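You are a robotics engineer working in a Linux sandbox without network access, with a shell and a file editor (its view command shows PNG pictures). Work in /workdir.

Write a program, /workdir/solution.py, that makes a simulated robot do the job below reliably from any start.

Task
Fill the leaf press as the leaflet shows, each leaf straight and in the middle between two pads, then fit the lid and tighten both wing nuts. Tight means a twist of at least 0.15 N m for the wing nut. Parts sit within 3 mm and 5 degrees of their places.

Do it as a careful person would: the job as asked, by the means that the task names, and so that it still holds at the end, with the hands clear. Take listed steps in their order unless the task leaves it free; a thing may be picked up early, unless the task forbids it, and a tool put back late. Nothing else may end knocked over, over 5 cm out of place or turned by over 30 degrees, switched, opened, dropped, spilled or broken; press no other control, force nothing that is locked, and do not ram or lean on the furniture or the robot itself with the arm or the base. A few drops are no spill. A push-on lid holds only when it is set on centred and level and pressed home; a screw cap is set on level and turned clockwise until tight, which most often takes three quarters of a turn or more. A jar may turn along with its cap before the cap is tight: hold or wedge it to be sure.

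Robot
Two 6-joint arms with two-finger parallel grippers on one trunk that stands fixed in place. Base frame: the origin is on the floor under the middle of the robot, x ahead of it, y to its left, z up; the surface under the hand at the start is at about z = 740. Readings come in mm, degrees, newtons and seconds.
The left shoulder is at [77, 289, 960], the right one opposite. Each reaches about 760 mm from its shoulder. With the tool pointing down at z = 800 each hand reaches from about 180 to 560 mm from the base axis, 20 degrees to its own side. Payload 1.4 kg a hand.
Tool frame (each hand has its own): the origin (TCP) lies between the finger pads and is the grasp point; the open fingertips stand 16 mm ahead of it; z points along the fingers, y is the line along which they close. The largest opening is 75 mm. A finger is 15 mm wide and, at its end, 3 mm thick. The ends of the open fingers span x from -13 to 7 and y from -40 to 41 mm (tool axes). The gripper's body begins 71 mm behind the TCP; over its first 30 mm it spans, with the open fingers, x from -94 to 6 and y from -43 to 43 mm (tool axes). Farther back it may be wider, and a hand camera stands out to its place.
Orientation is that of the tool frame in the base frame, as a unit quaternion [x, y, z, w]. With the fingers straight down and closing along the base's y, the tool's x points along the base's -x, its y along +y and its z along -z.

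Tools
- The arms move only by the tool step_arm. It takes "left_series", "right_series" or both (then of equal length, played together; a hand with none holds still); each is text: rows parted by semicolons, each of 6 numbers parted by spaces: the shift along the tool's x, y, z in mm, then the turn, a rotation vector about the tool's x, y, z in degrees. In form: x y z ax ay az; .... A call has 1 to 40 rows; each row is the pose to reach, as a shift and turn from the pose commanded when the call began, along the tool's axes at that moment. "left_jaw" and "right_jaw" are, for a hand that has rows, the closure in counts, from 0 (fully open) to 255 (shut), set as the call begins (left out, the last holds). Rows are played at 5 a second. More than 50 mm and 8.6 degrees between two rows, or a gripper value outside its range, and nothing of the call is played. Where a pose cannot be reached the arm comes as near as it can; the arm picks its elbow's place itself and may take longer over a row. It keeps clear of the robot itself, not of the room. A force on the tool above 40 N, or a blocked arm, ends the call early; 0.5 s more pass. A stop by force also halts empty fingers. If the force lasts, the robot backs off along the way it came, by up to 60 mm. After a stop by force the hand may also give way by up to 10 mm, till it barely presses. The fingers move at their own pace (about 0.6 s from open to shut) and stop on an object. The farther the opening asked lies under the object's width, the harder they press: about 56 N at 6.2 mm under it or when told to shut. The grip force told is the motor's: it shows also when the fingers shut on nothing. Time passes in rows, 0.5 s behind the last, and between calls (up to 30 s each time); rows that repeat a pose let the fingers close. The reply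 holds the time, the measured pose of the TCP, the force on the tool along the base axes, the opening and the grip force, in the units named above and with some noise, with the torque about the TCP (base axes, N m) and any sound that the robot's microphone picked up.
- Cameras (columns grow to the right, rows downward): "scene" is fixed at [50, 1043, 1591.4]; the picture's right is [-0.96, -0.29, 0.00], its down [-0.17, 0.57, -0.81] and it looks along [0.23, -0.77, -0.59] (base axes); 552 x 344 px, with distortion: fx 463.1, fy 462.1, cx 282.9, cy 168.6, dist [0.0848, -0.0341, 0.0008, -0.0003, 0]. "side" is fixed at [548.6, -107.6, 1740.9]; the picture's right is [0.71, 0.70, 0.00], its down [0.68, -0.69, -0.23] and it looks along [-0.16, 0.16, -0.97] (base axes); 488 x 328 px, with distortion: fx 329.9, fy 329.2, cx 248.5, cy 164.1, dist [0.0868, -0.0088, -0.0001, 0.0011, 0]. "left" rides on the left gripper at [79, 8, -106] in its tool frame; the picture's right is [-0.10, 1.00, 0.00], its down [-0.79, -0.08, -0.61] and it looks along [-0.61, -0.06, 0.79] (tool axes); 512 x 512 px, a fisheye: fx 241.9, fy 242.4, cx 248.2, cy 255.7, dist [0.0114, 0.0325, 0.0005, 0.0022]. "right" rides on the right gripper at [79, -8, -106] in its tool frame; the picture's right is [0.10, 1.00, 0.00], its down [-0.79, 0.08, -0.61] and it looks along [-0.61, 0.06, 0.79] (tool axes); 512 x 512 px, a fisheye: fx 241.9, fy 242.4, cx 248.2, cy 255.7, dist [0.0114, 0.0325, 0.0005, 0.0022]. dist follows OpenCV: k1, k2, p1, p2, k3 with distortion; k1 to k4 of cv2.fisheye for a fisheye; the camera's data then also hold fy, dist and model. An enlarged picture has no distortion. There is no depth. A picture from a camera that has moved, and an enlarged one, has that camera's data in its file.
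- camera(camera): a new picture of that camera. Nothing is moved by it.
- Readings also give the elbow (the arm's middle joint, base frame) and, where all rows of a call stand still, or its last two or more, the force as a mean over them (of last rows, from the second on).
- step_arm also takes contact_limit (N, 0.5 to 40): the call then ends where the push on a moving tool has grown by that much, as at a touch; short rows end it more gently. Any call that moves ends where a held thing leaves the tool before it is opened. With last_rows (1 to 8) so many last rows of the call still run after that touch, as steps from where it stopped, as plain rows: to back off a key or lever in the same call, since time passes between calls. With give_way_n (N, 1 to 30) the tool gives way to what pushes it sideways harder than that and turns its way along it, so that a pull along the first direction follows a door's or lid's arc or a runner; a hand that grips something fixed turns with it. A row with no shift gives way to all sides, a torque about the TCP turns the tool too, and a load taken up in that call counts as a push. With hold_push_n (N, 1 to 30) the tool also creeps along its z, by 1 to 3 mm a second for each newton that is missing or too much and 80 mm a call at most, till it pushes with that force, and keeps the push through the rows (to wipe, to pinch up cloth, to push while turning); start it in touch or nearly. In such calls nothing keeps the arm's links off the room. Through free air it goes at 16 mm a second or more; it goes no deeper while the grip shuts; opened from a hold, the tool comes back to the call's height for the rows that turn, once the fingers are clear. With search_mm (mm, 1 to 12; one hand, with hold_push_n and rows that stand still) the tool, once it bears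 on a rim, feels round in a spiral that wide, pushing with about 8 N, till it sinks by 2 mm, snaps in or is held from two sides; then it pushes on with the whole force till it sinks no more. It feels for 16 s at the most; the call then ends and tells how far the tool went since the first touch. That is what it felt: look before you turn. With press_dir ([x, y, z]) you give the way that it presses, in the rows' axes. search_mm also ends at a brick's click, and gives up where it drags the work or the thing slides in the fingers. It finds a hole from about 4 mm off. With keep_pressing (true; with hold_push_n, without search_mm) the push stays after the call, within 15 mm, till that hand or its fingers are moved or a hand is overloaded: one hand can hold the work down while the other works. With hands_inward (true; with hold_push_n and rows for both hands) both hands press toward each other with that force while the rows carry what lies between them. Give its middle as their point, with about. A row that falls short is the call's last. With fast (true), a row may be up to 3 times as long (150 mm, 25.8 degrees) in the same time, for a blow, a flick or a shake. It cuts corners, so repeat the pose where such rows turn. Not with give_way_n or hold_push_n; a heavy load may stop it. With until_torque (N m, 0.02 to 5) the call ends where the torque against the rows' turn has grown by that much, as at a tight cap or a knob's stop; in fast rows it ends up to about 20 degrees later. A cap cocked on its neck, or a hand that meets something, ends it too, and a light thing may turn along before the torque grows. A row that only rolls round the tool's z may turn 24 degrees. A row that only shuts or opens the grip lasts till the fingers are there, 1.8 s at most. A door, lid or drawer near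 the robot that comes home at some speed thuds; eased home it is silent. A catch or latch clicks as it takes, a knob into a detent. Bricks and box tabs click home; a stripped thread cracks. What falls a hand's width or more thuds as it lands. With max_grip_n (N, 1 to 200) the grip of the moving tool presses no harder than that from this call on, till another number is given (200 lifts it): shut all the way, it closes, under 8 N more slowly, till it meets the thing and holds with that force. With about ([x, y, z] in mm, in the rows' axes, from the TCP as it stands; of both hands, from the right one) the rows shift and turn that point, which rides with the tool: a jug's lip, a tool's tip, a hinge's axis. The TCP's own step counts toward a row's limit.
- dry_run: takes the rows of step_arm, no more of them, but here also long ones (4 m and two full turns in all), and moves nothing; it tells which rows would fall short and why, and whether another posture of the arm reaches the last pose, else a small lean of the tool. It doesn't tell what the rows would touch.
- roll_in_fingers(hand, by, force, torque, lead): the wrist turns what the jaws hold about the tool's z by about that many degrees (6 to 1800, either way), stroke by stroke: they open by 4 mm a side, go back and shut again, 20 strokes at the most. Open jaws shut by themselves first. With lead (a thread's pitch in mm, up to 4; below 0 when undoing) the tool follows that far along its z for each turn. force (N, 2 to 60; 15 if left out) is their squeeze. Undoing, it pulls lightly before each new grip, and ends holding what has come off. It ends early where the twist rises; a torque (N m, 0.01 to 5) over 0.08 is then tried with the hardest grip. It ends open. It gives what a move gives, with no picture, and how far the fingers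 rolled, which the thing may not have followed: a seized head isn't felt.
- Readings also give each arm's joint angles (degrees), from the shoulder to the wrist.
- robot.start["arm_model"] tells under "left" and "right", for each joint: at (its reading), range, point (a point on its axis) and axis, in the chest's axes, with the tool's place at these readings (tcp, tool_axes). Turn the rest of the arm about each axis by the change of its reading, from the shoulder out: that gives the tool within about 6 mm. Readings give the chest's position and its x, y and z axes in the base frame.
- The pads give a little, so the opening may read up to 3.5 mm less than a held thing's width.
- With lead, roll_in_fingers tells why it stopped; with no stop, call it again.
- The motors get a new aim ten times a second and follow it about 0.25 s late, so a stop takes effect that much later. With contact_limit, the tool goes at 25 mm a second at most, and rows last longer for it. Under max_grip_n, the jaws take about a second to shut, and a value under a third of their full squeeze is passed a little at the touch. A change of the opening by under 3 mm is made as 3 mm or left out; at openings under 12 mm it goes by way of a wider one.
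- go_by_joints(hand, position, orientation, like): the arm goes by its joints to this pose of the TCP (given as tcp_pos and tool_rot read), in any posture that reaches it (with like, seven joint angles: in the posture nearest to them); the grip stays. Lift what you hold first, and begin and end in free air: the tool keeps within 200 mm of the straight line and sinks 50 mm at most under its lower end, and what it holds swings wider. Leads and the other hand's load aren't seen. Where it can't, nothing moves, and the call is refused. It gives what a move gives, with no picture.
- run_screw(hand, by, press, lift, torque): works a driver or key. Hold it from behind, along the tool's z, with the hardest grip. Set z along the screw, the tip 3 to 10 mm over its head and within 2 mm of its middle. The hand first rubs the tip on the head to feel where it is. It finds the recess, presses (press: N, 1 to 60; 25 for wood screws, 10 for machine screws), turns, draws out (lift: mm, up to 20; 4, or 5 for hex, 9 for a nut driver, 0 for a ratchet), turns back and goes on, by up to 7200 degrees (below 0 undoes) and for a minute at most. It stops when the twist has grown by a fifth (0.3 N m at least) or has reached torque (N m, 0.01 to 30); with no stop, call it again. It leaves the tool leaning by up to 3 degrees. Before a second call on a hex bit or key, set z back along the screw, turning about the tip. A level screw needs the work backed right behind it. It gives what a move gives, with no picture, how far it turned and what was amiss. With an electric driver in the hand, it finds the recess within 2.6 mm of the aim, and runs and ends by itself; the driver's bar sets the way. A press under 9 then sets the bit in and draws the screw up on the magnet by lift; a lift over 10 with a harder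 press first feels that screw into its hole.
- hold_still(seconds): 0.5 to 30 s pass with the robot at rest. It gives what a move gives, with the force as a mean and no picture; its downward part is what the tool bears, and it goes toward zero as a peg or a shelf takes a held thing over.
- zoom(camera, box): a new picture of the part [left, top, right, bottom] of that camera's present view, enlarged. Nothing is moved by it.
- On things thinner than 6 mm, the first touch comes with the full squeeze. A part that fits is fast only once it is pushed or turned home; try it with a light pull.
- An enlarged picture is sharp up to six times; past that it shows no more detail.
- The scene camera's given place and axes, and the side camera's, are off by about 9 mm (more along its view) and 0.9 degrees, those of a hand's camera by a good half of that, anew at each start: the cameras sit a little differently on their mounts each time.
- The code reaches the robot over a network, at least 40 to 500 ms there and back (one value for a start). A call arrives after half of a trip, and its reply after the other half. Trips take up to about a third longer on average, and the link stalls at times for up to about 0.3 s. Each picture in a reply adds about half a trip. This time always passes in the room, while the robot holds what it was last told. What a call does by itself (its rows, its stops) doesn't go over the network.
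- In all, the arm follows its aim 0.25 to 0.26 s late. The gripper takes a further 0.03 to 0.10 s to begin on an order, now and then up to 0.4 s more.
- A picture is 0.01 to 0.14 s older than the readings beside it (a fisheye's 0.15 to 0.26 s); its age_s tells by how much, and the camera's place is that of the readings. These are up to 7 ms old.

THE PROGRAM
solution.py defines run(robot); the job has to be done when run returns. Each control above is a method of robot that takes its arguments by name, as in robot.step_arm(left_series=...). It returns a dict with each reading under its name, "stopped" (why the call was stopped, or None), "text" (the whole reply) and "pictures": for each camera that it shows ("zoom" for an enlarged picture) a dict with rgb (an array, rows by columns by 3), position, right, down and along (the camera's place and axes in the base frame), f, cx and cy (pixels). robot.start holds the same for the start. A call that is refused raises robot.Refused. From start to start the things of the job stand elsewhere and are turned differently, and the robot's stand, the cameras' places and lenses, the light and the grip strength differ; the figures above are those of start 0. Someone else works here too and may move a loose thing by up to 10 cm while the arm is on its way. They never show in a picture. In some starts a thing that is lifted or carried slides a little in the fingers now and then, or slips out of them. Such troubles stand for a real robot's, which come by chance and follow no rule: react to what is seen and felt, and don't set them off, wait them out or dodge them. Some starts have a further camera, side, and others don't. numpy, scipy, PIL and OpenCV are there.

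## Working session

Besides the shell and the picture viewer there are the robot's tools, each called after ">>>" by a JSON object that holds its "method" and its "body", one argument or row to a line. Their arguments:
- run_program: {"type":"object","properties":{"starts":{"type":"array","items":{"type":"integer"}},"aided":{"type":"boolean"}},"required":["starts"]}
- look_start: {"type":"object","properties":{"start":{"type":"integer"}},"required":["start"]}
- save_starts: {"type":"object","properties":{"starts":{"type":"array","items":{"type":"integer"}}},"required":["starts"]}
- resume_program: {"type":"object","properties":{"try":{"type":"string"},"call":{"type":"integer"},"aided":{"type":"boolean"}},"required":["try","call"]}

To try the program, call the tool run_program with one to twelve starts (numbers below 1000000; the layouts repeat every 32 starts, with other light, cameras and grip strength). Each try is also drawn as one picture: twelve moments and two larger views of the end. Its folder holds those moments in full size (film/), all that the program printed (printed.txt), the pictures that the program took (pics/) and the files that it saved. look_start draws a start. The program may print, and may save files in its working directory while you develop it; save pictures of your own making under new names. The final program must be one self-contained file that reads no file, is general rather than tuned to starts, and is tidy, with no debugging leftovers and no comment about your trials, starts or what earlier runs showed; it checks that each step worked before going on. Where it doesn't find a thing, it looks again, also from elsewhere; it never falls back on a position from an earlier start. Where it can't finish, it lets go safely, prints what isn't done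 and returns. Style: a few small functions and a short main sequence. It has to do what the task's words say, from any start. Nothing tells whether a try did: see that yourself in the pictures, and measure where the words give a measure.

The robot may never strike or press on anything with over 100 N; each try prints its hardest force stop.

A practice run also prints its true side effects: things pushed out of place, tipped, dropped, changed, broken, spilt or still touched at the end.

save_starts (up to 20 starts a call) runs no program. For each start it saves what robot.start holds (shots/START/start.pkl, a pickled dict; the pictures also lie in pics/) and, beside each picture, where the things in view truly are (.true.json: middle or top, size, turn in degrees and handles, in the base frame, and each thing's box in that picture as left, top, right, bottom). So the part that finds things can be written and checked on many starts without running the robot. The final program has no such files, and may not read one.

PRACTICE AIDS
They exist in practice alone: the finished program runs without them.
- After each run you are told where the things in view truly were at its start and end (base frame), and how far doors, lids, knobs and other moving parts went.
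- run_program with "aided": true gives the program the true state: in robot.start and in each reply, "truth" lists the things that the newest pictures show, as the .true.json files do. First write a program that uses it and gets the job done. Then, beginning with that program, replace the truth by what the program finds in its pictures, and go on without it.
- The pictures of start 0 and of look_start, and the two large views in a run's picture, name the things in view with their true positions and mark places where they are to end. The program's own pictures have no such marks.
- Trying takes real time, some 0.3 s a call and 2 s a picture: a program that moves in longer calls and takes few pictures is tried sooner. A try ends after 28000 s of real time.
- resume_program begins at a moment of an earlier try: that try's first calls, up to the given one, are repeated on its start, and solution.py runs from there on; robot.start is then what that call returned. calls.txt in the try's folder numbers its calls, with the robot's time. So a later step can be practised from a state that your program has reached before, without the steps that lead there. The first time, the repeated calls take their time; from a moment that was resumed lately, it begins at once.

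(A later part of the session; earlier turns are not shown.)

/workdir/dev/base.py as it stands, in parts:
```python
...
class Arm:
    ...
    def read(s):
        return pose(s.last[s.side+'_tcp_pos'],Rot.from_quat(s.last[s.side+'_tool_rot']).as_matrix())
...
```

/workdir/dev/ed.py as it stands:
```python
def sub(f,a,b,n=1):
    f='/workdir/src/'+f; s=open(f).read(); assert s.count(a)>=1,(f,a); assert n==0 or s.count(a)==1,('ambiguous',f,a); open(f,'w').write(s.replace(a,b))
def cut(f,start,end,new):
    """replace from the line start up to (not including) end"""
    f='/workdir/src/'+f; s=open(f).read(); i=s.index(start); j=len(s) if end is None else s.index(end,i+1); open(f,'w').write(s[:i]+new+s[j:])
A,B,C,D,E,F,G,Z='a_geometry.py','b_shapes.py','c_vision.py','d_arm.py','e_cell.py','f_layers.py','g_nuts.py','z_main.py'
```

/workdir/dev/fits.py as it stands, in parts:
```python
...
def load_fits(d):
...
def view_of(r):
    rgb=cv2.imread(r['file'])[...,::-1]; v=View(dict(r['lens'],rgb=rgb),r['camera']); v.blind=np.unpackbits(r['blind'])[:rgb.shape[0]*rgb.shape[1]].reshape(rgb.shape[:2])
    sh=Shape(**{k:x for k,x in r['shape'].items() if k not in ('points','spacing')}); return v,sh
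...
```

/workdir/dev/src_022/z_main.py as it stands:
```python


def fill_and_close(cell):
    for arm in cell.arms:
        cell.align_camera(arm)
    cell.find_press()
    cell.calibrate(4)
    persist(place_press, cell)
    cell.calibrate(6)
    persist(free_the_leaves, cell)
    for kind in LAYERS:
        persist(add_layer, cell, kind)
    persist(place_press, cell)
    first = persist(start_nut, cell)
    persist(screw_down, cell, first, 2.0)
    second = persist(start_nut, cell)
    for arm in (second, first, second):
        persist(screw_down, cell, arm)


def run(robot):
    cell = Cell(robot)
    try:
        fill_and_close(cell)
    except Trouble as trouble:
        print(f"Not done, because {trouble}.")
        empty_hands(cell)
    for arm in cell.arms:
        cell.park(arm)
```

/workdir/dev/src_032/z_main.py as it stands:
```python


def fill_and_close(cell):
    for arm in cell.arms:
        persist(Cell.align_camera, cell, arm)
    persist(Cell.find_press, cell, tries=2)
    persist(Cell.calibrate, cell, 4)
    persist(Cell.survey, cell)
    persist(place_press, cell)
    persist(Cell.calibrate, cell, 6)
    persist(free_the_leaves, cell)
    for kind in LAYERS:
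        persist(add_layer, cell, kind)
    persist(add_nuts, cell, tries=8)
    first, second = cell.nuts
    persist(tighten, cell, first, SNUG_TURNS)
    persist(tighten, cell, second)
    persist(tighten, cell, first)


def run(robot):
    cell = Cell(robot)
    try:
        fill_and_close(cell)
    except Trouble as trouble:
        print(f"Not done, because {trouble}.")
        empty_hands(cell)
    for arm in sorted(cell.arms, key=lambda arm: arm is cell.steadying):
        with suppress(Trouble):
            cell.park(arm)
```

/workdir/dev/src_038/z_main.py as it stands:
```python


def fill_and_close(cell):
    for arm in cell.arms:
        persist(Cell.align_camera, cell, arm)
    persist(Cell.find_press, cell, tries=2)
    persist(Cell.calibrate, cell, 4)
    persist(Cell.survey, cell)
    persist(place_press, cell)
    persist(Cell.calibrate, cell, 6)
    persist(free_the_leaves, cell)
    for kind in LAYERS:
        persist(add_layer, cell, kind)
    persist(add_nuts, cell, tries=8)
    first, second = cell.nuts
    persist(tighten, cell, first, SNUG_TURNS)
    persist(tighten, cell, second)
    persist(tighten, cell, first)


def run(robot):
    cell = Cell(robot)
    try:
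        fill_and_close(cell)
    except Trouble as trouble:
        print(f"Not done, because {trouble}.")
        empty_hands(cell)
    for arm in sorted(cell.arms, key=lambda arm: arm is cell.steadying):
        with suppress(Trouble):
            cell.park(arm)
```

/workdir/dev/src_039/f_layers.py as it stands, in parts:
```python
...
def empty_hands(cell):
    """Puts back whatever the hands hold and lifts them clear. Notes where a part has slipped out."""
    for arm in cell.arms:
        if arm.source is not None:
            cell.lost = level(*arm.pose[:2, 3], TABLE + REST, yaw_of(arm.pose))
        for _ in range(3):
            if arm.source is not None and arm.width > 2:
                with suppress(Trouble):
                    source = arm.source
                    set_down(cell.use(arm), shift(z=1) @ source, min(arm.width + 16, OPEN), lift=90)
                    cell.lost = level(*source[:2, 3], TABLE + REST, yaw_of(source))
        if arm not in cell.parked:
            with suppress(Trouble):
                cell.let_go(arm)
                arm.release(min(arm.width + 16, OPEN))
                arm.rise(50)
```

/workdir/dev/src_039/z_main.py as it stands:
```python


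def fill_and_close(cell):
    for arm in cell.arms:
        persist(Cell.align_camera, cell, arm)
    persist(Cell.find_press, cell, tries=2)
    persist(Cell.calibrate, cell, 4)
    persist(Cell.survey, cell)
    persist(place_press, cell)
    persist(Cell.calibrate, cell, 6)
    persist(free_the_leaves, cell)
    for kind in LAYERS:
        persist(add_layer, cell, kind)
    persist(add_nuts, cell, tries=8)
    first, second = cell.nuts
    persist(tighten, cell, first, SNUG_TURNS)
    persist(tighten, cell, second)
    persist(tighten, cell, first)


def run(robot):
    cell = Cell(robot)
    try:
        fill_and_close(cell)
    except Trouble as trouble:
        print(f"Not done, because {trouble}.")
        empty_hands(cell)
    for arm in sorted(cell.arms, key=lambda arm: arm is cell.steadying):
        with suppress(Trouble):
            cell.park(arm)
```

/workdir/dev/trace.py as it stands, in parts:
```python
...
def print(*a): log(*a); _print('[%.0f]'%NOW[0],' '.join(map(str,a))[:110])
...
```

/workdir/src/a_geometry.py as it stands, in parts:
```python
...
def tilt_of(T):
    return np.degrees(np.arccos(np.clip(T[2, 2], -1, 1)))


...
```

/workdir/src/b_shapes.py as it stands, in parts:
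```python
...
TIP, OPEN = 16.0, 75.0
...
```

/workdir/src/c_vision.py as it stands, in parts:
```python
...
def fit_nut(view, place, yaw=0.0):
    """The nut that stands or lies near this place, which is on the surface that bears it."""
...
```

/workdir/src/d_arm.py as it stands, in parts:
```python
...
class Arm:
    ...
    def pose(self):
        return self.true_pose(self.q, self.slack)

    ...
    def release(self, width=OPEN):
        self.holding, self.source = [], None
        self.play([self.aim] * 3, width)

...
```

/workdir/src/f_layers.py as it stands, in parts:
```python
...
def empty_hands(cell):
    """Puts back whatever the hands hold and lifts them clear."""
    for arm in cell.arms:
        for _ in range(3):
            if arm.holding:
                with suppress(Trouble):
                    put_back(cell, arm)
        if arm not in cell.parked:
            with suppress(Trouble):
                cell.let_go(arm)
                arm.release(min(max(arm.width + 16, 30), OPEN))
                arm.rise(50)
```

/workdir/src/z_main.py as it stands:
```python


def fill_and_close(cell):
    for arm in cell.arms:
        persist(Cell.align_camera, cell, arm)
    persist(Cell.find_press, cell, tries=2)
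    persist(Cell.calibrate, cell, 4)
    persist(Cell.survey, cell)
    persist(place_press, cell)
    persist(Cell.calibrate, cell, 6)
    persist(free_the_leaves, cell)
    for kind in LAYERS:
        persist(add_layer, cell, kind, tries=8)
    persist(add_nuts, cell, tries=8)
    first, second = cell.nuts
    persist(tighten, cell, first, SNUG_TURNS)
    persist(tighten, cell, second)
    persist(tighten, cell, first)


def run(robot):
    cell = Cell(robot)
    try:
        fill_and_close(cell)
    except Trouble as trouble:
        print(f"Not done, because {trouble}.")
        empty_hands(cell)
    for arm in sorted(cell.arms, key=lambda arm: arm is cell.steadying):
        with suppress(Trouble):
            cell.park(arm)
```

```bash
cd /workdir; python - <<'E'
exec(open('/workdir/dev/ed.py').read())
sub(F,'arm.release(min(max(arm.width + 16, 30), OPEN))','arm.release(min(arm.width + 16, OPEN))')
E
cat > /tmp/t4.py <<'E'
import sys,re,glob,time
sys.argv=['x']; __name__='m'; exec(open('/workdir/dev/fits.py').read())
ims=[]
for d in sorted(glob.glob('/workdir/runs/039*')):
    L=open(d+'/log.txt').read().split('\n')
    F,pics=load_fits(d); cnt=0; seen=set()
    for l in L:
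        m=re.search(r'p(\d+)\] sight_nut \w+ \[ *([-\d.]+) +([-\d.]+) *\] -> (.*)',l) or re.search(r'p(\d+)\] sight_upright_nut \w+ \(([-\d.]+) ([-\d.]+) (.*)',l)
        if not m: continue
        n=int(m.group(1)); rs=[r for r in F if r['n']==n and r['shape']['material']=='brass']
        if not rs or n>260: continue
        old=max(r['score'] for r in rs)
        if old>0.9: continue
        r=rs[0]; v,sh=view_of(r); place=np.array([float(m.group(2)),float(m.group(3)),r['guess'][2,3]])
        cnt+=1
        if cnt>9: break
        t=time.time(); f=fit_nut(v,place)
        print(d[-2:],n,'old %.2f'%old,l.split(']',1)[1][:75],'| new %.2f t%.0f z%.0f'%(f.score,tilt_of(f.pose),f.pose[2,3]),'%.1fs'%(time.time()-t),flush=True)
E
timeout 550 python /tmp/t4.py
```

```text
54 131 old 0.24  sight_nut left [ 303.71 -112.67] -> None | new 0.38 t96 z749 4.3s
54 132 old 0.30  sight_nut left [324.25 305.12] -> None | new 0.31 t84 z746 3.8s
54 141 old 0.24  sight_nut left [395.03 -66.9 ] -> None | new 0.32 t106 z750 4.0s
54 142 old 0.19  sight_nut left [482.74 311.16] -> None | new 0.21 t90 z748 4.3s
54 143 old 0.26  sight_nut left [617. 371.] -> None | new 0.29 t89 z749 3.8s
55 150 old 0.90  sight_upright_nut left (293.4 130.0 796.6 y-128.8 t0.0) off [ 0.8 -1.4 -1. | new 0.90 t2 z797 4.3s
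55 157 old 0.89  sight_upright_nut left (293.7 131.3 793.3 y-128.5 t0.0) off [-0.1 -2.  -1. | new 0.90 t2 z793 4.4s
55 163 old 0.89  sight_upright_nut right (293.3 -3.5 794.9 y-41.6 t0.0) off [ 0.6 -0.3  0.4 | new 0.89 t1 z795 4.4s
55 165 old 0.90  sight_upright_nut right (293.0 -3.3 793.8 y-41.2 t0.0) off [1.4 0.4 0.4] s | new 0.89 t1 z794 4.1s
55 166 old 0.89  sight_upright_nut right (292.6 -3.5 793.3 y138.1 t0.0) off [0.1 0.6 0.9] s | new 0.89 t1 z793 4.3s
55 167 old 0.90  sight_upright_nut right (292.4 -4.1 793.3 y-41.1 t0.0) off [-0.  -0.   0.6 | new 0.90 t1 z793 4.1s
55 168 old 0.86  sight_upright_nut right (292.2 -3.6 792.4 y-40.9 t0.0) off [-0.6  0.7 -0.  | new 0.86 t1 z792 4.5s
55 169 old 0.89  sight_upright_nut right (293.4 -4.5 793.4 y-41.1 t0.0) off [ 0.8 -0.4  1.9 | new 0.90 t1 z793 4.1s
55 170 old 0.89  sight_upright_nut right (293.5 -4.9 793.3 y138.8 t0.0) off [ 1.9 -1.   1.  | new 0.89 t2 z793 4.2s
56 136 old 0.21  sight_nut left [409.39 -66.39] -> None | new 0.44 t80 z747 3.9s
56 137 old 0.28  sight_nut left [460.42  -7.75] -> None | new 0.28 t116 z752 3.9s
56 148 old 0.22  sight_nut left [472.09  -7.04] -> None | new 0.27 t85 z747 4.1s
56 149 old 0.37  sight_nut left [783.62  24.21] -> None | new 0.41 t81 z746 3.7s
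56 151 old 0.23  sight_nut left [324.56 -74.48] -> None | new 0.41 t91 z747 3.9s
56 152 old 0.32  sight_nut left [460.27 -65.67] -> None | new 0.48 t88 z749 3.9s
56 153 old 0.26  sight_nut left [462.08 -10.96] -> None | new 0.42 t114 z753 4.1s
56 154 old 0.27  sight_nut left [516.82 -61.53] -> None | new 0.45 t85 z749 4.1s
56 194 old 0.90  sight_upright_nut left (316.6 154.1 791.4 y-119.0 t0.0) off [ 0.3  0.4 -1. | new 0.90 t1 z791 2.4s
57 156 old 0.80  sight_upright_nut right (416.3 -14.7 799.4 y128.0 t0.0) off [-2.7  2.3  3. | new 0.80 t1 z799 4.3s
57 158 old 0.29  sight_nut left [ 296.33 -463.42] -> None | new 0.33 t89 z747 3.8s
57 159 old 0.88  sight_nut left [665.92 196.62] -> (671.6 186.0 751.2 y175.7 t115.3) | new 0.89 t115 z752 3.7s
57 161 old 0.58  sight_nut left [522.93 184.38] -> None | new 0.90 t90 z745 1.5s
57 163 old 0.40  sight_nut left [517.18 184.26] -> None | new 0.91 t91 z749 2.1s
57 165 old 0.62  sight_nut left [516.5  184.48] -> None | new 0.95 t91 z748 2.0s
57 167 old 0.33  sight_nut left [402.97 273.03] -> None | new 0.37 t97 z755 4.2s
57 168 old 0.39  sight_nut left [515.49 186.13] -> None | new 0.86 t90 z749 4.1s
57 170 old 0.51  sight_nut left [516.2  186.42] -> None | new 0.86 t91 z748 4.0s
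58 131 old 0.30  sight_nut left [368.79 -57.  ] -> None | new 0.40 t114 z753 4.1s
58 142 old 0.30  sight_nut left [369.8  -56.15] -> None | new 0.32 t109 z751 3.9s
58 143 old 0.83  sight_nut left [599.76  92.42] -> (606.3 90.2 750.1 y-178.4 t115.9) | new 0.85 t107 z753 3.8s
58 160 old 0.90  sight_upright_nut left (326.1 127.8 797.1 y54.4 t0.0) off [ 1.  -1.2 -0.4] | new 0.90 t1 z797 4.3s
58 165 old 0.90  sight_upright_nut left (326.8 128.4 794.1 y-125.8 t0.0) off [ 1.2 -1.5 -0. | new 0.90 t1 z794 4.3s
58 166 old 0.87  sight_upright_nut left (326.4 128.8 792.9 y54.8 t0.0) off [ 1.1 -1.  -1.7] | new 0.87 t1 z793 4.2s
59 149 old 0.86  sight_nut left [436.05 202.25] -> (442.3 209.0 739.5 y153.7 t1.9) | new 0.86 t2 z740 4.0s
62 119 old 0.27  sight_nut left [ 315.12 -190.96] -> None | new 0.38 t78 z744 3.7s
62 132 old 0.57  sight_nut left [324. 224.] -> None | new 0.57 t10 z740 3.8s
62 135 old 0.57  sight_nut left [354.   168.81] -> None | new 0.96 t90 z747 1.3s
62 137 old 0.54  sight_nut left [355.91 177.59] -> None | new 0.95 t89 z747 1.9s
62 138 old 0.32  sight_nut left [ 749.88 -154.41] -> None | new 0.41 t89 z749 3.3s
62 140 old 0.45  sight_nut left [445. 224.] -> None | new 0.45 t9 z736 4.1s
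62 141 old 0.34  sight_nut left [ 578.44 -165.18] -> None | new 0.43 t85 z745 4.0s
62 142 old 0.45  sight_nut left [737.71 189.9 ] -> None | new 0.53 t86 z746 3.8s
62 144 old 0.58  sight_nut left [315.4 377.3] -> None | new 0.58 t6 z739 4.1s
66 113 old 0.24  sight_nut left [334.19 366.19] -> None | new 0.24 t119 z749 3.9s
66 114 old 0.25  sight_nut left [390.  364.9] -> None | new 0.25 t118 z750 4.0s
66 115 old 0.28  sight_nut left [425.65 364.47] -> None | new 0.27 t119 z749 3.4s
66 116 old 0.22  sight_nut left [519.49 362.97] -> None | new 0.22 t118 z748 3.3s
66 131 old 0.24  sight_nut left [334.98 365.47] -> None | new 0.24 t118 z748 3.3s
66 132 old 0.24  sight_nut left [390.63 363.89] -> None | new 0.24 t118 z750 3.5s
66 133 old 0.23  sight_nut left [425.4 362.8] -> None | new 0.23 t118 z752 3.7s
66 134 old 0.23  sight_nut left [480.   361.53] -> None | new 0.23 t118 z750 3.3s
66 135 old 0.23  sight_nut left [517.48 360.96] -> None | new 0.23 t119 z748 3.0s
83 130 old 0.22  sight_nut left [388.57 428.09] -> None | new 0.24 t83 z746 3.3s
83 131 old 0.25  sight_nut left [427.29 431.88] -> None | new 0.28 t106 z749 3.2s
83 140 old 0.21  sight_nut left [400.65 373.55] -> None | new 0.25 t86 z747 3.3s
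83 141 old 0.21  sight_nut left [442.61 376.52] -> None | new 0.26 t88 z747 3.5s
83 176 old 0.89  sight_upright_nut right (266.1 24.8 791.2 y-22.5 t0.0) off [1.  0.2 0.3] s | new 0.89 t1 z791 4.3s
```

```bash
cd /workdir; dev/mk.sh dev/trace.py src/z_main.py; rm -rf dev/src_040; cp -r src dev/src_040
```

```text
(no output)
```

>>> {"method": "run_program", "body": {
  "starts": [57,62,66,60,63,81,100,101,102,103,104,105]
}}

```text
start 57: the program ran to its end; ended at 1564 s after 711 calls; force stops 0; side effects: none; picture: runs/040_start57/film.png
truly, at the start (base frame, mm): press base middle [393.0, 52.0, 769.0], turned -67.0 degrees; blotting pad middle [413.0, 300.0, 754.0], turned -87.0 degrees; red oak leaf middle [461.0, -184.0, 753.0], turned -71.0 degrees; blotting pad middle [498.0, 304.0, 754.0], turned -87.0 degrees; yellow beech leaf middle [541.0, -156.0, 753.0], turned -71.0 degrees; blotting pad middle [583.0, 307.0, 754.0], turned -87.0 degrees; green salal leaf middle [381.0, -212.0, 753.0], turned -71.0 degrees; blotting pad middle [668.0, 311.0, 754.0], turned -87.0 degrees; press lid middle [621.0, -128.0, 758.0], turned -71.0 degrees; wing nut middle [671.0, 206.0, 746.0], turned 177.0 degrees; wing nut middle [552.0, 52.0, 746.0], turned -33.0 degrees; leaf rest middle [501.0, -170.0, 746.0], turned -71.0 degrees; oak tray middle [475.0, 590.0, 751.0], turned -90.0 degrees; pad rest middle [540.0, 306.0, 746.0], turned -87.0 degrees
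truly, at the end (base frame, mm): press base middle [392.0, 53.0, 769.0], turned -71.0 degrees; blotting pad middle [393.0, 52.0, 756.0], turned -71.0 degrees; red oak leaf middle [393.0, 53.0, 760.0], turned 109.0 degrees; blotting pad middle [392.0, 52.0, 763.0], turned -71.0 degrees; yellow beech leaf middle [394.0, 53.0, 766.0], turned 110.0 degrees; blotting pad middle [392.0, 53.0, 769.0], turned -71.0 degrees; green salal leaf middle [392.0, 53.0, 772.0], turned 110.0 degrees; blotting pad middle [392.0, 54.0, 775.0], turned -71.0 degrees; press lid middle [392.0, 54.0, 784.0], turned 109.0 degrees; wing nut middle [370.0, 116.0, 800.0], turned 18.0 degrees; wing nut middle [414.0, -9.0, 800.0], turned -83.0 degrees; oak tray middle [475.0, 590.0, 751.0], turned -90.0 degrees; pad rest middle [540.0, 306.0, 746.0], turned -87.0 degrees; leaf rest middle [501.0, -170.0, 746.0], turned -71.0 degrees; blue t-shirt middle [598.0, -569.0, 742.0], its own corners (two of the hem, then the upper outer ends) [[346.0, -436.0, 742.0], [392.0, -766.0, 742.0], [747.0, -803.0, 743.0], [677.0, -303.0, 743.0]], the middle of its top edge [799.0, -541.0, 742.0], 100% lying open; twin vase middle [657.0, 600.0, 789.0], turned -90.0 degrees

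start 62: the program ran to its end; ended at 3189 s after 1531 calls; force stops 0; side effects: none; picture: runs/040_start62/film.png
truly, at the start (base frame, mm): press base middle [388.0, 34.0, 769.0], turned -109.0 degrees; blotting pad middle [337.0, 254.0, 754.0], turned -90.0 degrees; red oak leaf middle [406.0, -178.0, 753.0], turned -79.0 degrees; blotting pad middle [422.0, 253.0, 754.0], turned -90.0 degrees; yellow beech leaf middle [489.0, -162.0, 753.0], turned -79.0 degrees; blotting pad middle [507.0, 253.0, 754.0], turned -90.0 degrees; green salal leaf middle [322.0, -194.0, 753.0], turned -79.0 degrees; blotting pad middle [592.0, 252.0, 754.0], turned -90.0 degrees; press lid middle [572.0, -146.0, 758.0], turned -79.0 degrees; wing nut middle [603.0, 103.0, 746.0], turned 156.0 degrees; wing nut middle [538.0, -8.0, 746.0], turned 44.0 degrees; leaf rest middle [447.0, -170.0, 746.0], turned -79.0 degrees; oak tray middle [425.0, 540.0, 751.0], turned -90.0 degrees; pad rest middle [465.0, 253.0, 746.0], turned -90.0 degrees; twin vase middle [607.0, 550.0, 789.0], turned -90.0 degrees
truly, at the end (base frame, mm): press base middle [387.0, 34.0, 769.0], turned -110.0 degrees; blotting pad middle [386.0, 34.0, 763.0], turned -110.0 degrees; red oak leaf middle [387.0, 34.0, 760.0], turned 70.0 degrees; blotting pad middle [387.0, 34.0, 756.0], turned -110.0 degrees; yellow beech leaf middle [387.0, 33.0, 766.0], turned 70.0 degrees; blotting pad middle [388.0, 33.0, 769.0], turned -109.0 degrees; green salal leaf middle [387.0, 34.0, 772.0], turned 71.0 degrees; blotting pad middle [387.0, 33.0, 775.0], turned -110.0 degrees; press lid middle [387.0, 35.0, 784.0], turned -109.0 degrees; wing nut middle [354.0, 208.0, 746.0], turned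 -156.0 degrees; wing nut middle [365.0, -28.0, 806.0], turned 132.0 degrees; oak tray middle [425.0, 540.0, 751.0], turned -90.0 degrees; pad rest middle [468.0, 267.0, 746.0], turned -96.0 degrees; leaf rest middle [447.0, -170.0, 746.0], turned -79.0 degrees; blue t-shirt middle [548.0, -619.0, 742.0], its own corners (two of the hem, then the upper outer ends) [[296.0, -486.0, 742.0], [342.0, -816.0, 742.0], [697.0, -853.0, 743.0], [627.0, -353.0, 743.0]], the middle of its top edge [749.0, -591.0, 742.0], 100% lying open; twin vase middle [607.0, 550.0, 789.0], turned -90.0 degrees
[1101] Trying again, because no wing nut can be taken by its hub.
[1370] Trying again, because no wing nut can be taken by its hub.
[1669] Trying again, because no wing nut can be taken by its hub.
[1989] Trying again, because no wing nut can be taken by its hub.
[2291] Trying again, because no wing nut can be taken by its hub.
[2598] Trying again, because no wing nut can be taken by its hub.
[2902] Trying again, because no wing nut can be taken by its hub.
[3183] Not done, because no wing nut can be taken by its hub.

start 66: the program ran to its end; ended at 1530 s after 663 calls; force stops 0; side effects: none; picture: runs/040_start66/film.png
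truly, at the start (base frame, mm): press base middle [387.0, -18.0, 769.0], turned 107.0 degrees; blotting pad middle [365.0, 236.0, 754.0], turned -85.0 degrees; red oak leaf middle [381.0, -215.0, 753.0], turned -103.0 degrees; blotting pad middle [449.0, 244.0, 754.0], turned -85.0 degrees; yellow beech leaf middle [464.0, -234.0, 753.0], turned -103.0 degrees; blotting pad middle [534.0, 252.0, 754.0], turned -85.0 degrees; green salal leaf middle [298.0, -196.0, 753.0], turned -103.0 degrees; blotting pad middle [619.0, 260.0, 754.0], turned -85.0 degrees; press lid middle [547.0, -253.0, 758.0], turned -103.0 degrees; wing nut middle [566.0, 43.0, 746.0], turned 126.0 degrees; wing nut middle [556.0, -32.0, 750.0], turned -70.0 degrees; leaf rest middle [423.0, -225.0, 746.0], turned -103.0 degrees; oak tray middle [375.0, 540.0, 751.0], turned -90.0 degrees; pad rest middle [492.0, 248.0, 746.0], turned -85.0 degrees; twin vase middle [557.0, 550.0, 789.0], turned -90.0 degrees
truly, at the end (base frame, mm): press base middle [384.0, -19.0, 769.0], turned 105.0 degrees; blotting pad middle [385.0, -19.0, 756.0], turned -75.0 degrees; red oak leaf middle [385.0, -18.0, 760.0], turned 105.0 degrees; blotting pad middle [384.0, -18.0, 763.0], turned -75.0 degrees; yellow beech leaf middle [384.0, -20.0, 766.0], turned 104.0 degrees; blotting pad middle [384.0, -18.0, 769.0], turned -75.0 degrees; green salal leaf middle [384.0, -17.0, 772.0], turned 105.0 degrees; blotting pad middle [384.0, -18.0, 775.0], turned -75.0 degrees; press lid middle [384.0, -18.0, 784.0], turned -75.0 degrees; wing nut middle [401.0, -83.0, 800.0], turned 21.0 degrees; wing nut middle [368.0, 45.0, 800.0], turned 18.0 degrees; oak tray middle [375.0, 540.0, 751.0], turned -90.0 degrees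; leaf rest middle [423.0, -225.0, 746.0], turned -103.0 degrees; pad rest middle [492.0, 248.0, 746.0], turned -85.0 degrees; twin vase middle [557.0, 550.0, 789.0], turned -90.0 degrees; blue t-shirt middle [498.0, -619.0, 742.0], its own corners (two of the hem, then the upper outer ends) [[246.0, -486.0, 742.0], [292.0, -816.0, 742.0], [647.0, -853.0, 743.0], [577.0, -353.0, 743.0]], the middle of its top edge [699.0, -591.0, 742.0], 100% lying open

start 60: the program ran to its end; ended at 1883 s after 924 calls; force stops 3, the hardest at 40 N; side effects: none; picture: runs/040_start60/film.png
truly, at the start (base frame, mm): press base middle [357.0, 120.0, 769.0], turned 61.0 degrees; blotting pad middle [318.0, 398.0, 754.0], turned -88.0 degrees; red oak leaf middle [419.0, -69.0, 753.0], turned -90.0 degrees; blotting pad middle [403.0, 401.0, 754.0], turned -88.0 degrees; yellow beech leaf middle [504.0, -68.0, 753.0], turned -90.0 degrees; blotting pad middle [488.0, 404.0, 754.0], turned -88.0 degrees; green salal leaf middle [334.0, -69.0, 753.0], turned -90.0 degrees; blotting pad middle [573.0, 406.0, 754.0], turned -88.0 degrees; press lid middle [589.0, -67.0, 758.0], turned -90.0 degrees; wing nut middle [486.0, 237.0, 746.0], turned -174.0 degrees; wing nut middle [603.0, 83.0, 746.0], turned -169.0 degrees; pad rest middle [445.0, 402.0, 746.0], turned -88.0 degrees; leaf rest middle [462.0, -68.0, 746.0], turned -90.0 degrees; blue t-shirt middle [548.0, -469.0, 742.0], its own corners (two of the hem, then the upper outer ends) [[296.0, -336.0, 742.0], [342.0, -666.0, 742.0], [697.0, -703.0, 743.0], [627.0, -203.0, 743.0]], the middle of its top edge [749.0, -441.0, 742.0], 100% lying open; leaf press leaflet middle [758.0, 248.0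, 873.0], turned -87.0 degrees
truly, at the end (base frame, mm): press base middle [322.0, 64.0, 769.0], turned 82.0 degrees; blotting pad middle [323.0, 65.0, 763.0], turned 82.0 degrees; red oak leaf middle [322.0, 66.0, 760.0], turned -99.0 degrees; blotting pad middle [322.0, 64.0, 756.0], turned -98.0 degrees; yellow beech leaf middle [323.0, 65.0, 766.0], turned -98.0 degrees; blotting pad middle [322.0, 63.0, 769.0], turned 82.0 degrees; green salal leaf middle [325.0, 65.0, 772.0], turned -98.0 degrees; blotting pad middle [323.0, 64.0, 775.0], turned 82.0 degrees; press lid middle [323.0, 63.0, 784.0], turned -98.0 degrees; wing nut middle [331.0, 130.0, 800.0], turned -156.0 degrees; wing nut middle [313.0, -1.0, 800.0], turned 141.0 degrees; pad rest middle [445.0, 402.0, 746.0], turned -88.0 degrees; blue t-shirt middle [548.0, -469.0, 742.0], its own corners (two of the hem, then the upper outer ends) [[296.0, -336.0, 742.0], [342.0, -666.0, 742.0], [697.0, -703.0, 743.0], [627.0, -203.0, 743.0]], the middle of its top edge [749.0, -441.0, 742.0], 100% lying open; oak tray middle [425.0, 690.0, 751.0], turned -90.0 degrees; leaf rest middle [462.0, -69.0, 746.0], turned -90.0 degrees
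[425] Trying again, because the right hand cannot reach its aim.
[731] Trying again, because the right arm was stopped: stopped in row 15 (right hand): the force on the tool passed 
[786] Trying again, because the right arm was stopped: stopped in row 15 (right hand): the force on the tool passed 
[840] Trying again, because the right arm was stopped: stopped in row 15 (right hand): the force on the tool passed

start 63: the program ran to its end; ended at 1584 s after 821 calls; force stops 0; side effects: none; picture: runs/040_start63/film.png
truly, at the start (base frame, mm): press base middle [381.0, 172.0, 769.0], turned 131.0 degrees; blotting pad middle [280.0, 348.0, 754.0], turned -85.0 degrees; red oak leaf middle [386.0, -49.0, 753.0], turned -80.0 degrees; blotting pad middle [365.0, 355.0, 754.0], turned -85.0 degrees; yellow beech leaf middle [470.0, -35.0, 753.0], turned -80.0 degrees; blotting pad middle [449.0, 363.0, 754.0], turned -85.0 degrees; green salal leaf middle [303.0, -64.0, 753.0], turned -80.0 degrees; blotting pad middle [534.0, 370.0, 754.0], turned -85.0 degrees; press lid middle [577.0, -13.0, 758.0], turned -93.0 degrees; wing nut middle [505.0, 118.0, 750.0], turned -78.0 degrees; wing nut middle [588.0, 141.0, 750.0], turned -103.0 degrees; leaf rest middle [428.0, -42.0, 746.0], turned -80.0 degrees; pad rest middle [407.0, 359.0, 746.0], turned -85.0 degrees; oak tray middle [375.0, 690.0, 751.0], turned -90.0 degrees
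truly, at the end (base frame, mm): press base middle [305.0, 110.0, 769.0], turned 77.0 degrees; blotting pad middle [305.0, 110.0, 769.0], turned 77.0 degrees; red oak leaf middle [304.0, 110.0, 760.0], turned -103.0 degrees; blotting pad middle [305.0, 110.0, 756.0], turned -103.0 degrees; yellow beech leaf middle [304.0, 110.0, 766.0], turned -103.0 degrees; blotting pad middle [305.0, 109.0, 763.0], turned 77.0 degrees; green salal leaf middle [305.0, 111.0, 772.0], turned -102.0 degrees; blotting pad middle [305.0, 110.0, 775.0], turned -103.0 degrees; press lid middle [305.0, 110.0, 784.0], turned -103.0 degrees; wing nut middle [319.0, 175.0, 800.0], turned 30.0 degrees; wing nut middle [290.0, 46.0, 800.0], turned -45.0 degrees; pad rest middle [407.0, 359.0, 746.0], turned -85.0 degrees; blue t-shirt middle [498.0, -469.0, 742.0], its own corners (two of the hem, then the upper outer ends) [[246.0, -336.0, 742.0], [292.0, -666.0, 742.0], [647.0, -703.0, 743.0], [577.0, -203.0, 743.0]], the middle of its top edge [699.0, -441.0, 742.0], 100% lying open; oak tray middle [375.0, 690.0, 751.0], turned -90.0 degrees; leaf rest middle [428.0, -42.0, 746.0], turned -80.0 degrees; twin vase middle [557.0, 700.0, 789.0], turned -90.0 degrees
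[631] Trying again, because a part has slipped out of the left hand.

start 81: the program ran to its end; ended at 1399 s after 823 calls; force stops 0; side effects: none; picture: runs/040_start81/film.png
truly, at the start (base frame, mm): press base middle [491.0, 176.0, 769.0], turned 9.0 degrees; blotting pad middle [412.0, 336.0, 754.0], turned -83.0 degrees; red oak leaf middle [463.0, -117.0, 753.0], turned -77.0 degrees; blotting pad middle [496.0, 346.0, 754.0], turned -83.0 degrees; yellow beech leaf middle [546.0, -97.0, 753.0], turned -77.0 degrees; blotting pad middle [581.0, 356.0, 754.0], turned -83.0 degrees; green salal leaf middle [380.0, -136.0, 753.0], turned -77.0 degrees; blotting pad middle [665.0, 365.0, 754.0], turned -83.0 degrees; press lid middle [621.0, -45.0, 758.0], turned 127.0 degrees; wing nut middle [647.0, 143.0, 746.0], turned -22.0 degrees; wing nut middle [528.0, 99.0, 750.0], turned -82.0 degrees; leaf rest middle [505.0, -107.0, 746.0], turned -77.0 degrees; oak tray middle [475.0, 640.0, 751.0], turned -90.0 degrees; pad rest middle [538.0, 351.0, 746.0], turned -83.0 degrees
truly, at the end (base frame, mm): press base middle [379.0, 25.0, 769.0], turned 92.0 degrees; blotting pad middle [379.0, 24.0, 756.0], turned -88.0 degrees; red oak leaf middle [380.0, 25.0, 760.0], turned 92.0 degrees; blotting pad middle [379.0, 24.0, 763.0], turned -88.0 degrees; yellow beech leaf middle [379.0, 24.0, 766.0], turned 92.0 degrees; blotting pad middle [378.0, 25.0, 769.0], turned -88.0 degrees; green salal leaf middle [379.0, 24.0, 772.0], turned 92.0 degrees; blotting pad middle [665.0, 365.0, 754.0], turned -83.0 degrees; press lid middle [621.0, -45.0, 758.0], turned 127.0 degrees; wing nut middle [647.0, 143.0, 746.0], turned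 -22.0 degrees; wing nut middle [528.0, 99.0, 750.0], turned -82.0 degrees; pad rest middle [538.0, 351.0, 746.0], turned -83.0 degrees; oak tray middle [475.0, 640.0, 751.0], turned -90.0 degrees; blue t-shirt middle [598.0, -519.0, 742.0], its own corners (two of the hem, then the upper outer ends) [[346.0, -386.0, 742.0], [392.0, -716.0, 742.0], [747.0, -753.0, 743.0], [677.0, -253.0, 743.0]], the middle of its top edge [799.0, -491.0, 742.0], 100% lying open; leaf rest middle [505.0, -107.0, 746.0], turned -77.0 degrees
[378] Trying again, because the red leaf cannot be brought over the middle of the press.
[750] Trying again, because no loose pad is to be seen.
[842] Trying again, because no loose pad is to be seen.
[933] Trying again, because no loose pad is to be seen.
[1025] Trying again, because no loose pad is to be seen.
[1118] Trying again, because no loose pad is to be seen.
[1209] Trying again, because no loose pad is to be seen.
[1300] Trying again, because no loose pad is to be seen.
[1392] Not done, because no loose pad is to be seen.

start 100: the program ran to its end; ended at 1327 s after 676 calls; force stops 0; side effects: none; picture: runs/040_start100/film.png
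truly, at the start (base frame, mm): press base middle [470.0, -49.0, 769.0], turned -144.0 degrees; blotting pad middle [376.0, 194.0, 754.0], turned -86.0 degrees; red oak leaf middle [460.0, -207.0, 753.0], turned -90.0 degrees; blotting pad middle [461.0, 199.0, 754.0], turned -86.0 degrees; yellow beech leaf middle [545.0, -208.0, 753.0], turned -90.0 degrees; blotting pad middle [545.0, 205.0, 754.0], turned -86.0 degrees; green salal leaf middle [375.0, -207.0, 753.0], turned -90.0 degrees; blotting pad middle [630.0, 210.0, 754.0], turned -86.0 degrees; press lid middle [630.0, -208.0, 758.0], turned -90.0 degrees; wing nut middle [504.0, 72.0, 750.0], turned -89.0 degrees; wing nut middle [628.0, -50.0, 750.0], turned -59.0 degrees; leaf rest middle [503.0, -207.0, 746.0], turned -90.0 degrees; oak tray middle [425.0, 540.0, 751.0], turned -90.0 degrees; pad rest middle [503.0, 202.0, 746.0], turned -86.0 degrees; twin vase middle [607.0, 550.0, 789.0], turned -90.0 degrees
truly, at the end (base frame, mm): press base middle [384.0, -17.0, 769.0], turned -84.0 degrees; blotting pad middle [384.0, -18.0, 756.0], turned -84.0 degrees; red oak leaf middle [385.0, -19.0, 760.0], turned 96.0 degrees; blotting pad middle [384.0, -18.0, 763.0], turned -85.0 degrees; yellow beech leaf middle [385.0, -20.0, 766.0], turned 96.0 degrees; blotting pad middle [384.0, -18.0, 769.0], turned -85.0 degrees; green salal leaf middle [385.0, -19.0, 772.0], turned 95.0 degrees; blotting pad middle [384.0, -18.0, 775.0], turned -85.0 degrees; press lid middle [384.0, -18.0, 784.0], turned -85.0 degrees; wing nut middle [377.0, 48.0, 800.0], turned 17.0 degrees; wing nut middle [390.0, -83.0, 800.0], turned -107.0 degrees; oak tray middle [425.0, 540.0, 751.0], turned -90.0 degrees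; pad rest middle [503.0, 202.0, 746.0], turned -86.0 degrees; leaf rest middle [503.0, -207.0, 746.0], turned -90.0 degrees; twin vase middle [607.0, 550.0, 789.0], turned -90.0 degrees; blue t-shirt middle [548.0, -619.0, 742.0], its own corners (two of the hem, then the upper outer ends) [[296.0, -486.0, 742.0], [342.0, -816.0, 742.0], [697.0, -853.0, 743.0], [627.0, -353.0, 743.0]], the middle of its top edge [749.0, -591.0, 742.0], 100% lying open

start 101: the program ran to its end; ended at 1751 s after 758 calls; force stops 0; side effects: none; picture: runs/040_start101/film.png
truly, at the start (base frame, mm): press base middle [437.0, 189.0, 769.0], turned -1.0 degrees; blotting pad middle [337.0, 418.0, 754.0], turned -94.0 degrees; red oak leaf middle [451.0, -65.0, 753.0], turned -78.0 degrees; blotting pad middle [422.0, 412.0, 754.0], turned -94.0 degrees; yellow beech leaf middle [534.0, -47.0, 753.0], turned -78.0 degrees; blotting pad middle [507.0, 406.0, 754.0], turned -94.0 degrees; green salal leaf middle [368.0, -82.0, 753.0], turned -78.0 degrees; blotting pad middle [591.0, 400.0, 754.0], turned -94.0 degrees; press lid middle [607.0, -68.0, 757.0], turned 107.0 degrees; wing nut middle [618.0, 239.0, 746.0], turned 159.0 degrees; wing nut middle [506.0, 90.0, 750.0], turned -100.0 degrees; pad rest middle [464.0, 409.0, 746.0], turned -94.0 degrees; oak tray middle [425.0, 690.0, 751.0], turned -90.0 degrees; blue t-shirt middle [548.0, -469.0, 742.0], its own corners (two of the hem, then the upper outer ends) [[296.0, -336.0, 742.0], [342.0, -666.0, 742.0], [697.0, -703.0, 743.0], [627.0, -203.0, 743.0]], the middle of its top edge [749.0, -441.0, 742.0], 100% lying open; twin vase middle [607.0, 700.0, 789.0], turned -90.0 degrees
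truly, at the end (base frame, mm): press base middle [339.0, 79.0, 769.0], turned 85.0 degrees; blotting pad middle [340.0, 80.0, 763.0], turned -95.0 degrees; red oak leaf middle [340.0, 79.0, 760.0], turned 85.0 degrees; blotting pad middle [340.0, 79.0, 756.0], turned -95.0 degrees; yellow beech leaf middle [340.0, 79.0, 766.0], turned 85.0 degrees; blotting pad middle [340.0, 80.0, 769.0], turned -95.0 degrees; green salal leaf middle [341.0, 79.0, 772.0], turned 85.0 degrees; blotting pad middle [340.0, 79.0, 775.0], turned -95.0 degrees; press lid middle [340.0, 78.0, 784.0], turned 85.0 degrees; wing nut middle [346.0, 144.0, 800.0], turned -152.0 degrees; wing nut middle [333.0, 13.0, 800.0], turned -18.0 degrees; pad rest middle [464.0, 409.0, 746.0], turned -94.0 degrees; blue t-shirt middle [548.0, -469.0, 742.0], its own corners (two of the hem, then the upper outer ends) [[296.0, -336.0, 742.0], [342.0, -666.0, 742.0], [697.0, -703.0, 743.0], [627.0, -203.0, 743.0]], the middle of its top edge [749.0, -441.0, 742.0], 100% lying open; oak tray middle [425.0, 690.0, 751.0], turned -90.0 degrees; leaf rest middle [493.0, -56.0, 746.0], turned -78.0 degrees

start 102: the program ran to its end; ended at 1353 s after 690 calls; force stops 0; side effects: none; picture: runs/040_start102/film.png
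truly, at the start (base frame, mm): press base middle [400.0, 161.0, 769.0], turned -55.0 degrees; blotting pad middle [330.0, 339.0, 754.0], turned -87.0 degrees; red oak leaf middle [419.0, -72.0, 753.0], turned -92.0 degrees; blotting pad middle [415.0, 344.0, 754.0], turned -87.0 degrees; yellow beech leaf middle [503.0, -75.0, 753.0], turned -92.0 degrees; blotting pad middle [499.0, 349.0, 754.0], turned -87.0 degrees; green salal leaf middle [334.0, -69.0, 753.0], turned -92.0 degrees; blotting pad middle [584.0, 354.0, 754.0], turned -87.0 degrees; press lid middle [599.0, -36.0, 757.0], turned 80.0 degrees; wing nut middle [536.0, 137.0, 746.0], turned 84.0 degrees; wing nut middle [598.0, 88.0, 750.0], turned -82.0 degrees; leaf rest middle [461.0, -74.0, 746.0], turned -92.0 degrees; pad rest middle [457.0, 346.0, 746.0], turned -87.0 degrees
truly, at the end (base frame, mm): press base middle [341.0, 91.0, 769.0], turned -94.0 degrees; blotting pad middle [342.0, 90.0, 763.0], turned 86.0 degrees; red oak leaf middle [341.0, 90.0, 760.0], turned -94.0 degrees; blotting pad middle [341.0, 90.0, 756.0], turned -94.0 degrees; yellow beech leaf middle [341.0, 90.0, 766.0], turned -94.0 degrees; blotting pad middle [342.0, 91.0, 769.0], turned 86.0 degrees; green salal leaf middle [342.0, 91.0, 772.0], turned -93.0 degrees; blotting pad middle [342.0, 91.0, 776.0], turned 87.0 degrees; press lid middle [342.0, 90.0, 784.0], turned 86.0 degrees; wing nut middle [346.0, 156.0, 800.0], turned -151.0 degrees; wing nut middle [337.0, 25.0, 800.0], turned 17.0 degrees; pad rest middle [457.0, 346.0, 746.0], turned -87.0 degrees; blue t-shirt middle [548.0, -519.0, 742.0], its own corners (two of the hem, then the upper outer ends) [[296.0, -386.0, 742.0], [342.0, -716.0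, 742.0], [697.0, -753.0, 743.0], [627.0, -253.0, 743.0]], the middle of its top edge [749.0, -491.0, 742.0], 100% lying open; oak tray middle [425.0, 640.0, 751.0], turned -90.0 degrees; leaf rest middle [461.0, -74.0, 746.0], turned -92.0 degrees; twin vase middle [607.0, 650.0, 789.0], turned -90.0 degrees
[593] Trying again, because a part has slipped out of the right hand.

start 103: the program ran to its end; ended at 1675 s after 776 calls; force stops 0; side effects: none; picture: runs/040_start103/film.png
truly, at the start (base frame, mm): press base middle [363.0, 153.0, 769.0], turned 63.0 degrees; blotting pad middle [356.0, 342.0, 754.0], turned -86.0 degrees; red oak leaf middle [445.0, -115.0, 753.0], turned -91.0 degrees; blotting pad middle [440.0, 348.0, 754.0], turned -86.0 degrees; yellow beech leaf middle [530.0, -116.0, 753.0], turned -91.0 degrees; blotting pad middle [525.0, 354.0, 754.0], turned -86.0 degrees; green salal leaf middle [360.0, -113.0, 753.0], turned -91.0 degrees; blotting pad middle [610.0, 360.0, 754.0], turned -86.0 degrees; press lid middle [615.0, -118.0, 758.0], turned -91.0 degrees; wing nut middle [489.0, 179.0, 746.0], turned -72.0 degrees; wing nut middle [596.0, 179.0, 750.0], turned -103.0 degrees; leaf rest middle [487.0, -115.0, 746.0], turned -91.0 degrees; pad rest middle [483.0, 351.0, 746.0], turned -86.0 degrees
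truly, at the end (base frame, mm): press base middle [336.0, 52.0, 769.0], turned 84.0 degrees; blotting pad middle [336.0, 53.0, 756.0], turned -96.0 degrees; red oak leaf middle [336.0, 53.0, 760.0], turned 85.0 degrees; blotting pad middle [336.0, 53.0, 763.0], turned -96.0 degrees; yellow beech leaf middle [336.0, 52.0, 766.0], turned 84.0 degrees; blotting pad middle [336.0, 52.0, 769.0], turned -96.0 degrees; green salal leaf middle [336.0, 53.0, 772.0], turned 85.0 degrees; blotting pad middle [336.0, 52.0, 775.0], turned -96.0 degrees; press lid middle [336.0, 53.0, 784.0], turned -96.0 degrees; wing nut middle [342.0, 118.0, 800.0], turned -161.0 degrees; wing nut middle [329.0, -13.0, 800.0], turned -59.0 degrees; pad rest middle [483.0, 351.0, 746.0], turned -86.0 degrees; oak tray middle [425.0, 640.0, 751.0], turned -90.0 degrees; blue t-shirt middle [548.0, -519.0, 742.0], its own corners (two of the hem, then the upper outer ends) [[296.0, -386.0, 742.0], [342.0, -716.0, 742.0], [697.0, -753.0, 743.0], [627.0, -253.0, 743.0]], the middle of its top edge [749.0, -491.0, 742.0], 100% lying open; leaf rest middle [487.0, -115.0, 746.0], turned -91.0 degrees; twin vase middle [607.0, 650.0, 789.0], turned -90.0 degrees
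[827] Looking for the wing nut, because a part has slipped out of the left hand.
[852] Trying again, because a wing nut did not stay on its bolt.
[914] Trying again, because a part has slipped out of the left hand.
[944] Trying again, because the wing nut is not between the fingers.

start 104: the program ran to its end; ended at 1865 s after 923 calls; force stops 0; side effects: none; picture: runs/040_start104/film.png
truly, at the start (base frame, mm): press base middle [447.0, 99.0, 769.0], turned -32.0 degrees; blotting pad middle [409.0, 308.0, 754.0], turned -91.0 degrees; red oak leaf middle [465.0, -181.0, 753.0], turned -79.0 degrees; blotting pad middle [494.0, 306.0, 754.0], turned -91.0 degrees; yellow beech leaf middle [548.0, -164.0, 753.0], turned -79.0 degrees; blotting pad middle [579.0, 305.0, 754.0], turned -91.0 degrees; green salal leaf middle [382.0, -198.0, 753.0], turned -79.0 degrees; blotting pad middle [664.0, 304.0, 754.0], turned -91.0 degrees; press lid middle [662.0, -93.0, 754.0], turned 119.0 degrees; wing nut middle [578.0, 48.0, 746.0], turned -67.0 degrees; wing nut middle [660.0, 39.0, 750.0], turned -124.0 degrees; leaf rest middle [507.0, -172.0, 746.0], turned -79.0 degrees; pad rest middle [536.0, 306.0, 746.0], turned -91.0 degrees
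truly, at the end (base frame, mm): press base middle [387.0, -4.0, 769.0], turned -96.0 degrees; blotting pad middle [387.0, -4.0, 756.0], turned -96.0 degrees; red oak leaf middle [386.0, -4.0, 760.0], turned 84.0 degrees; blotting pad middle [387.0, -5.0, 763.0], turned -96.0 degrees; yellow beech leaf middle [386.0, -7.0, 766.0], turned 84.0 degrees; blotting pad middle [387.0, -5.0, 769.0], turned -96.0 degrees; green salal leaf middle [387.0, -5.0, 772.0], turned 84.0 degrees; blotting pad middle [387.0, -4.0, 775.0], turned -96.0 degrees; press lid middle [387.0, -5.0, 784.0], turned 84.0 degrees; wing nut middle [394.0, 62.0, 800.0], turned 20.0 degrees; wing nut middle [380.0, -70.0, 800.0], turned 45.0 degrees; pad rest middle [536.0, 306.0, 746.0], turned -91.0 degrees; oak tray middle [475.0, 590.0, 751.0], turned -90.0 degrees; leaf rest middle [504.0, -175.0, 746.0], turned -80.0 degrees; blue t-shirt middle [598.0, -569.0, 742.0], its own corners (two of the hem, then the upper outer ends) [[346.0, -436.0, 742.0], [392.0, -766.0, 742.0], [747.0, -803.0, 743.0], [677.0, -303.0, 743.0]], the middle of its top edge [799.0, -541.0, 742.0], 100% lying open; twin vase middle [657.0, 600.0, 789.0], turned -90.0 degrees
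[1147] Trying again, because a wing nut did not stay on its bolt.

start 105: the program ran to its end; ended at 1779 s after 845 calls; force stops 1, the hardest at 45 N; side effects: none; picture: runs/040_start105/film.png
truly, at the start (base frame, mm): press base middle [373.0, 223.0, 769.0], turned 144.0 degrees; blotting pad middle [219.0, 402.0, 754.0], turned -86.0 degrees; red oak leaf middle [305.0, -34.0, 753.0], turned -89.0 degrees; blotting pad middle [304.0, 407.0, 754.0], turned -86.0 degrees; yellow beech leaf middle [390.0, -32.0, 753.0], turned -89.0 degrees; blotting pad middle [389.0, 413.0, 754.0], turned -86.0 degrees; green salal leaf middle [220.0, -36.0, 753.0], turned -89.0 degrees; blotting pad middle [474.0, 418.0, 754.0], turned -86.0 degrees; press lid middle [468.0, 16.0, 756.0], turned -102.0 degrees; wing nut middle [521.0, 236.0, 750.0], turned -108.0 degrees; wing nut middle [523.0, 139.0, 750.0], turned -71.0 degrees; leaf rest middle [348.0, -33.0, 746.0], turned -89.0 degrees; pad rest middle [347.0, 410.0, 746.0], turned -86.0 degrees; leaf press leaflet middle [693.0, 196.0, 873.0], turned -94.0 degrees
truly, at the end (base frame, mm): press base middle [283.0, 132.0, 769.0], turned 69.0 degrees; blotting pad middle [283.0, 130.0, 776.0], turned 69.0 degrees; red oak leaf middle [284.0, 132.0, 760.0], turned -111.0 degrees; blotting pad middle [284.0, 132.0, 763.0], turned 69.0 degrees; yellow beech leaf middle [283.0, 133.0, 766.0], turned -112.0 degrees; blotting pad middle [283.0, 133.0, 756.0], turned -111.0 degrees; green salal leaf middle [283.0, 131.0, 772.0], turned -112.0 degrees; blotting pad middle [283.0, 130.0, 769.0], turned 68.0 degrees; press lid middle [283.0, 131.0, 784.0], turned 69.0 degrees; wing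 nut middle [307.0, 193.0, 800.0], turned -144.0 degrees; wing nut middle [259.0, 70.0, 800.0], turned -138.0 degrees; pad rest middle [347.0, 410.0, 746.0], turned -86.0 degrees; blue t-shirt middle [448.0, -469.0, 742.0], its own corners (two of the hem, then the upper outer ends) [[196.0, -336.0, 742.0], [242.0, -666.0, 742.0], [597.0, -703.0, 743.0], [527.0, -203.0, 743.0]], the middle of its top edge [649.0, -441.0, 742.0], 100% lying open; oak tray middle [325.0, 690.0, 751.0], turned -90.0 degrees; twin vase middle [507.0, 700.0, 789.0], turned -90.0 degrees; leaf rest middle [359.0, -33.0, 746.0], turned -89.0 degrees
[1331] Trying again, because the left hand cannot reach its aim.
[1629] Trying again, because the left hand cannot reach its aim.
```

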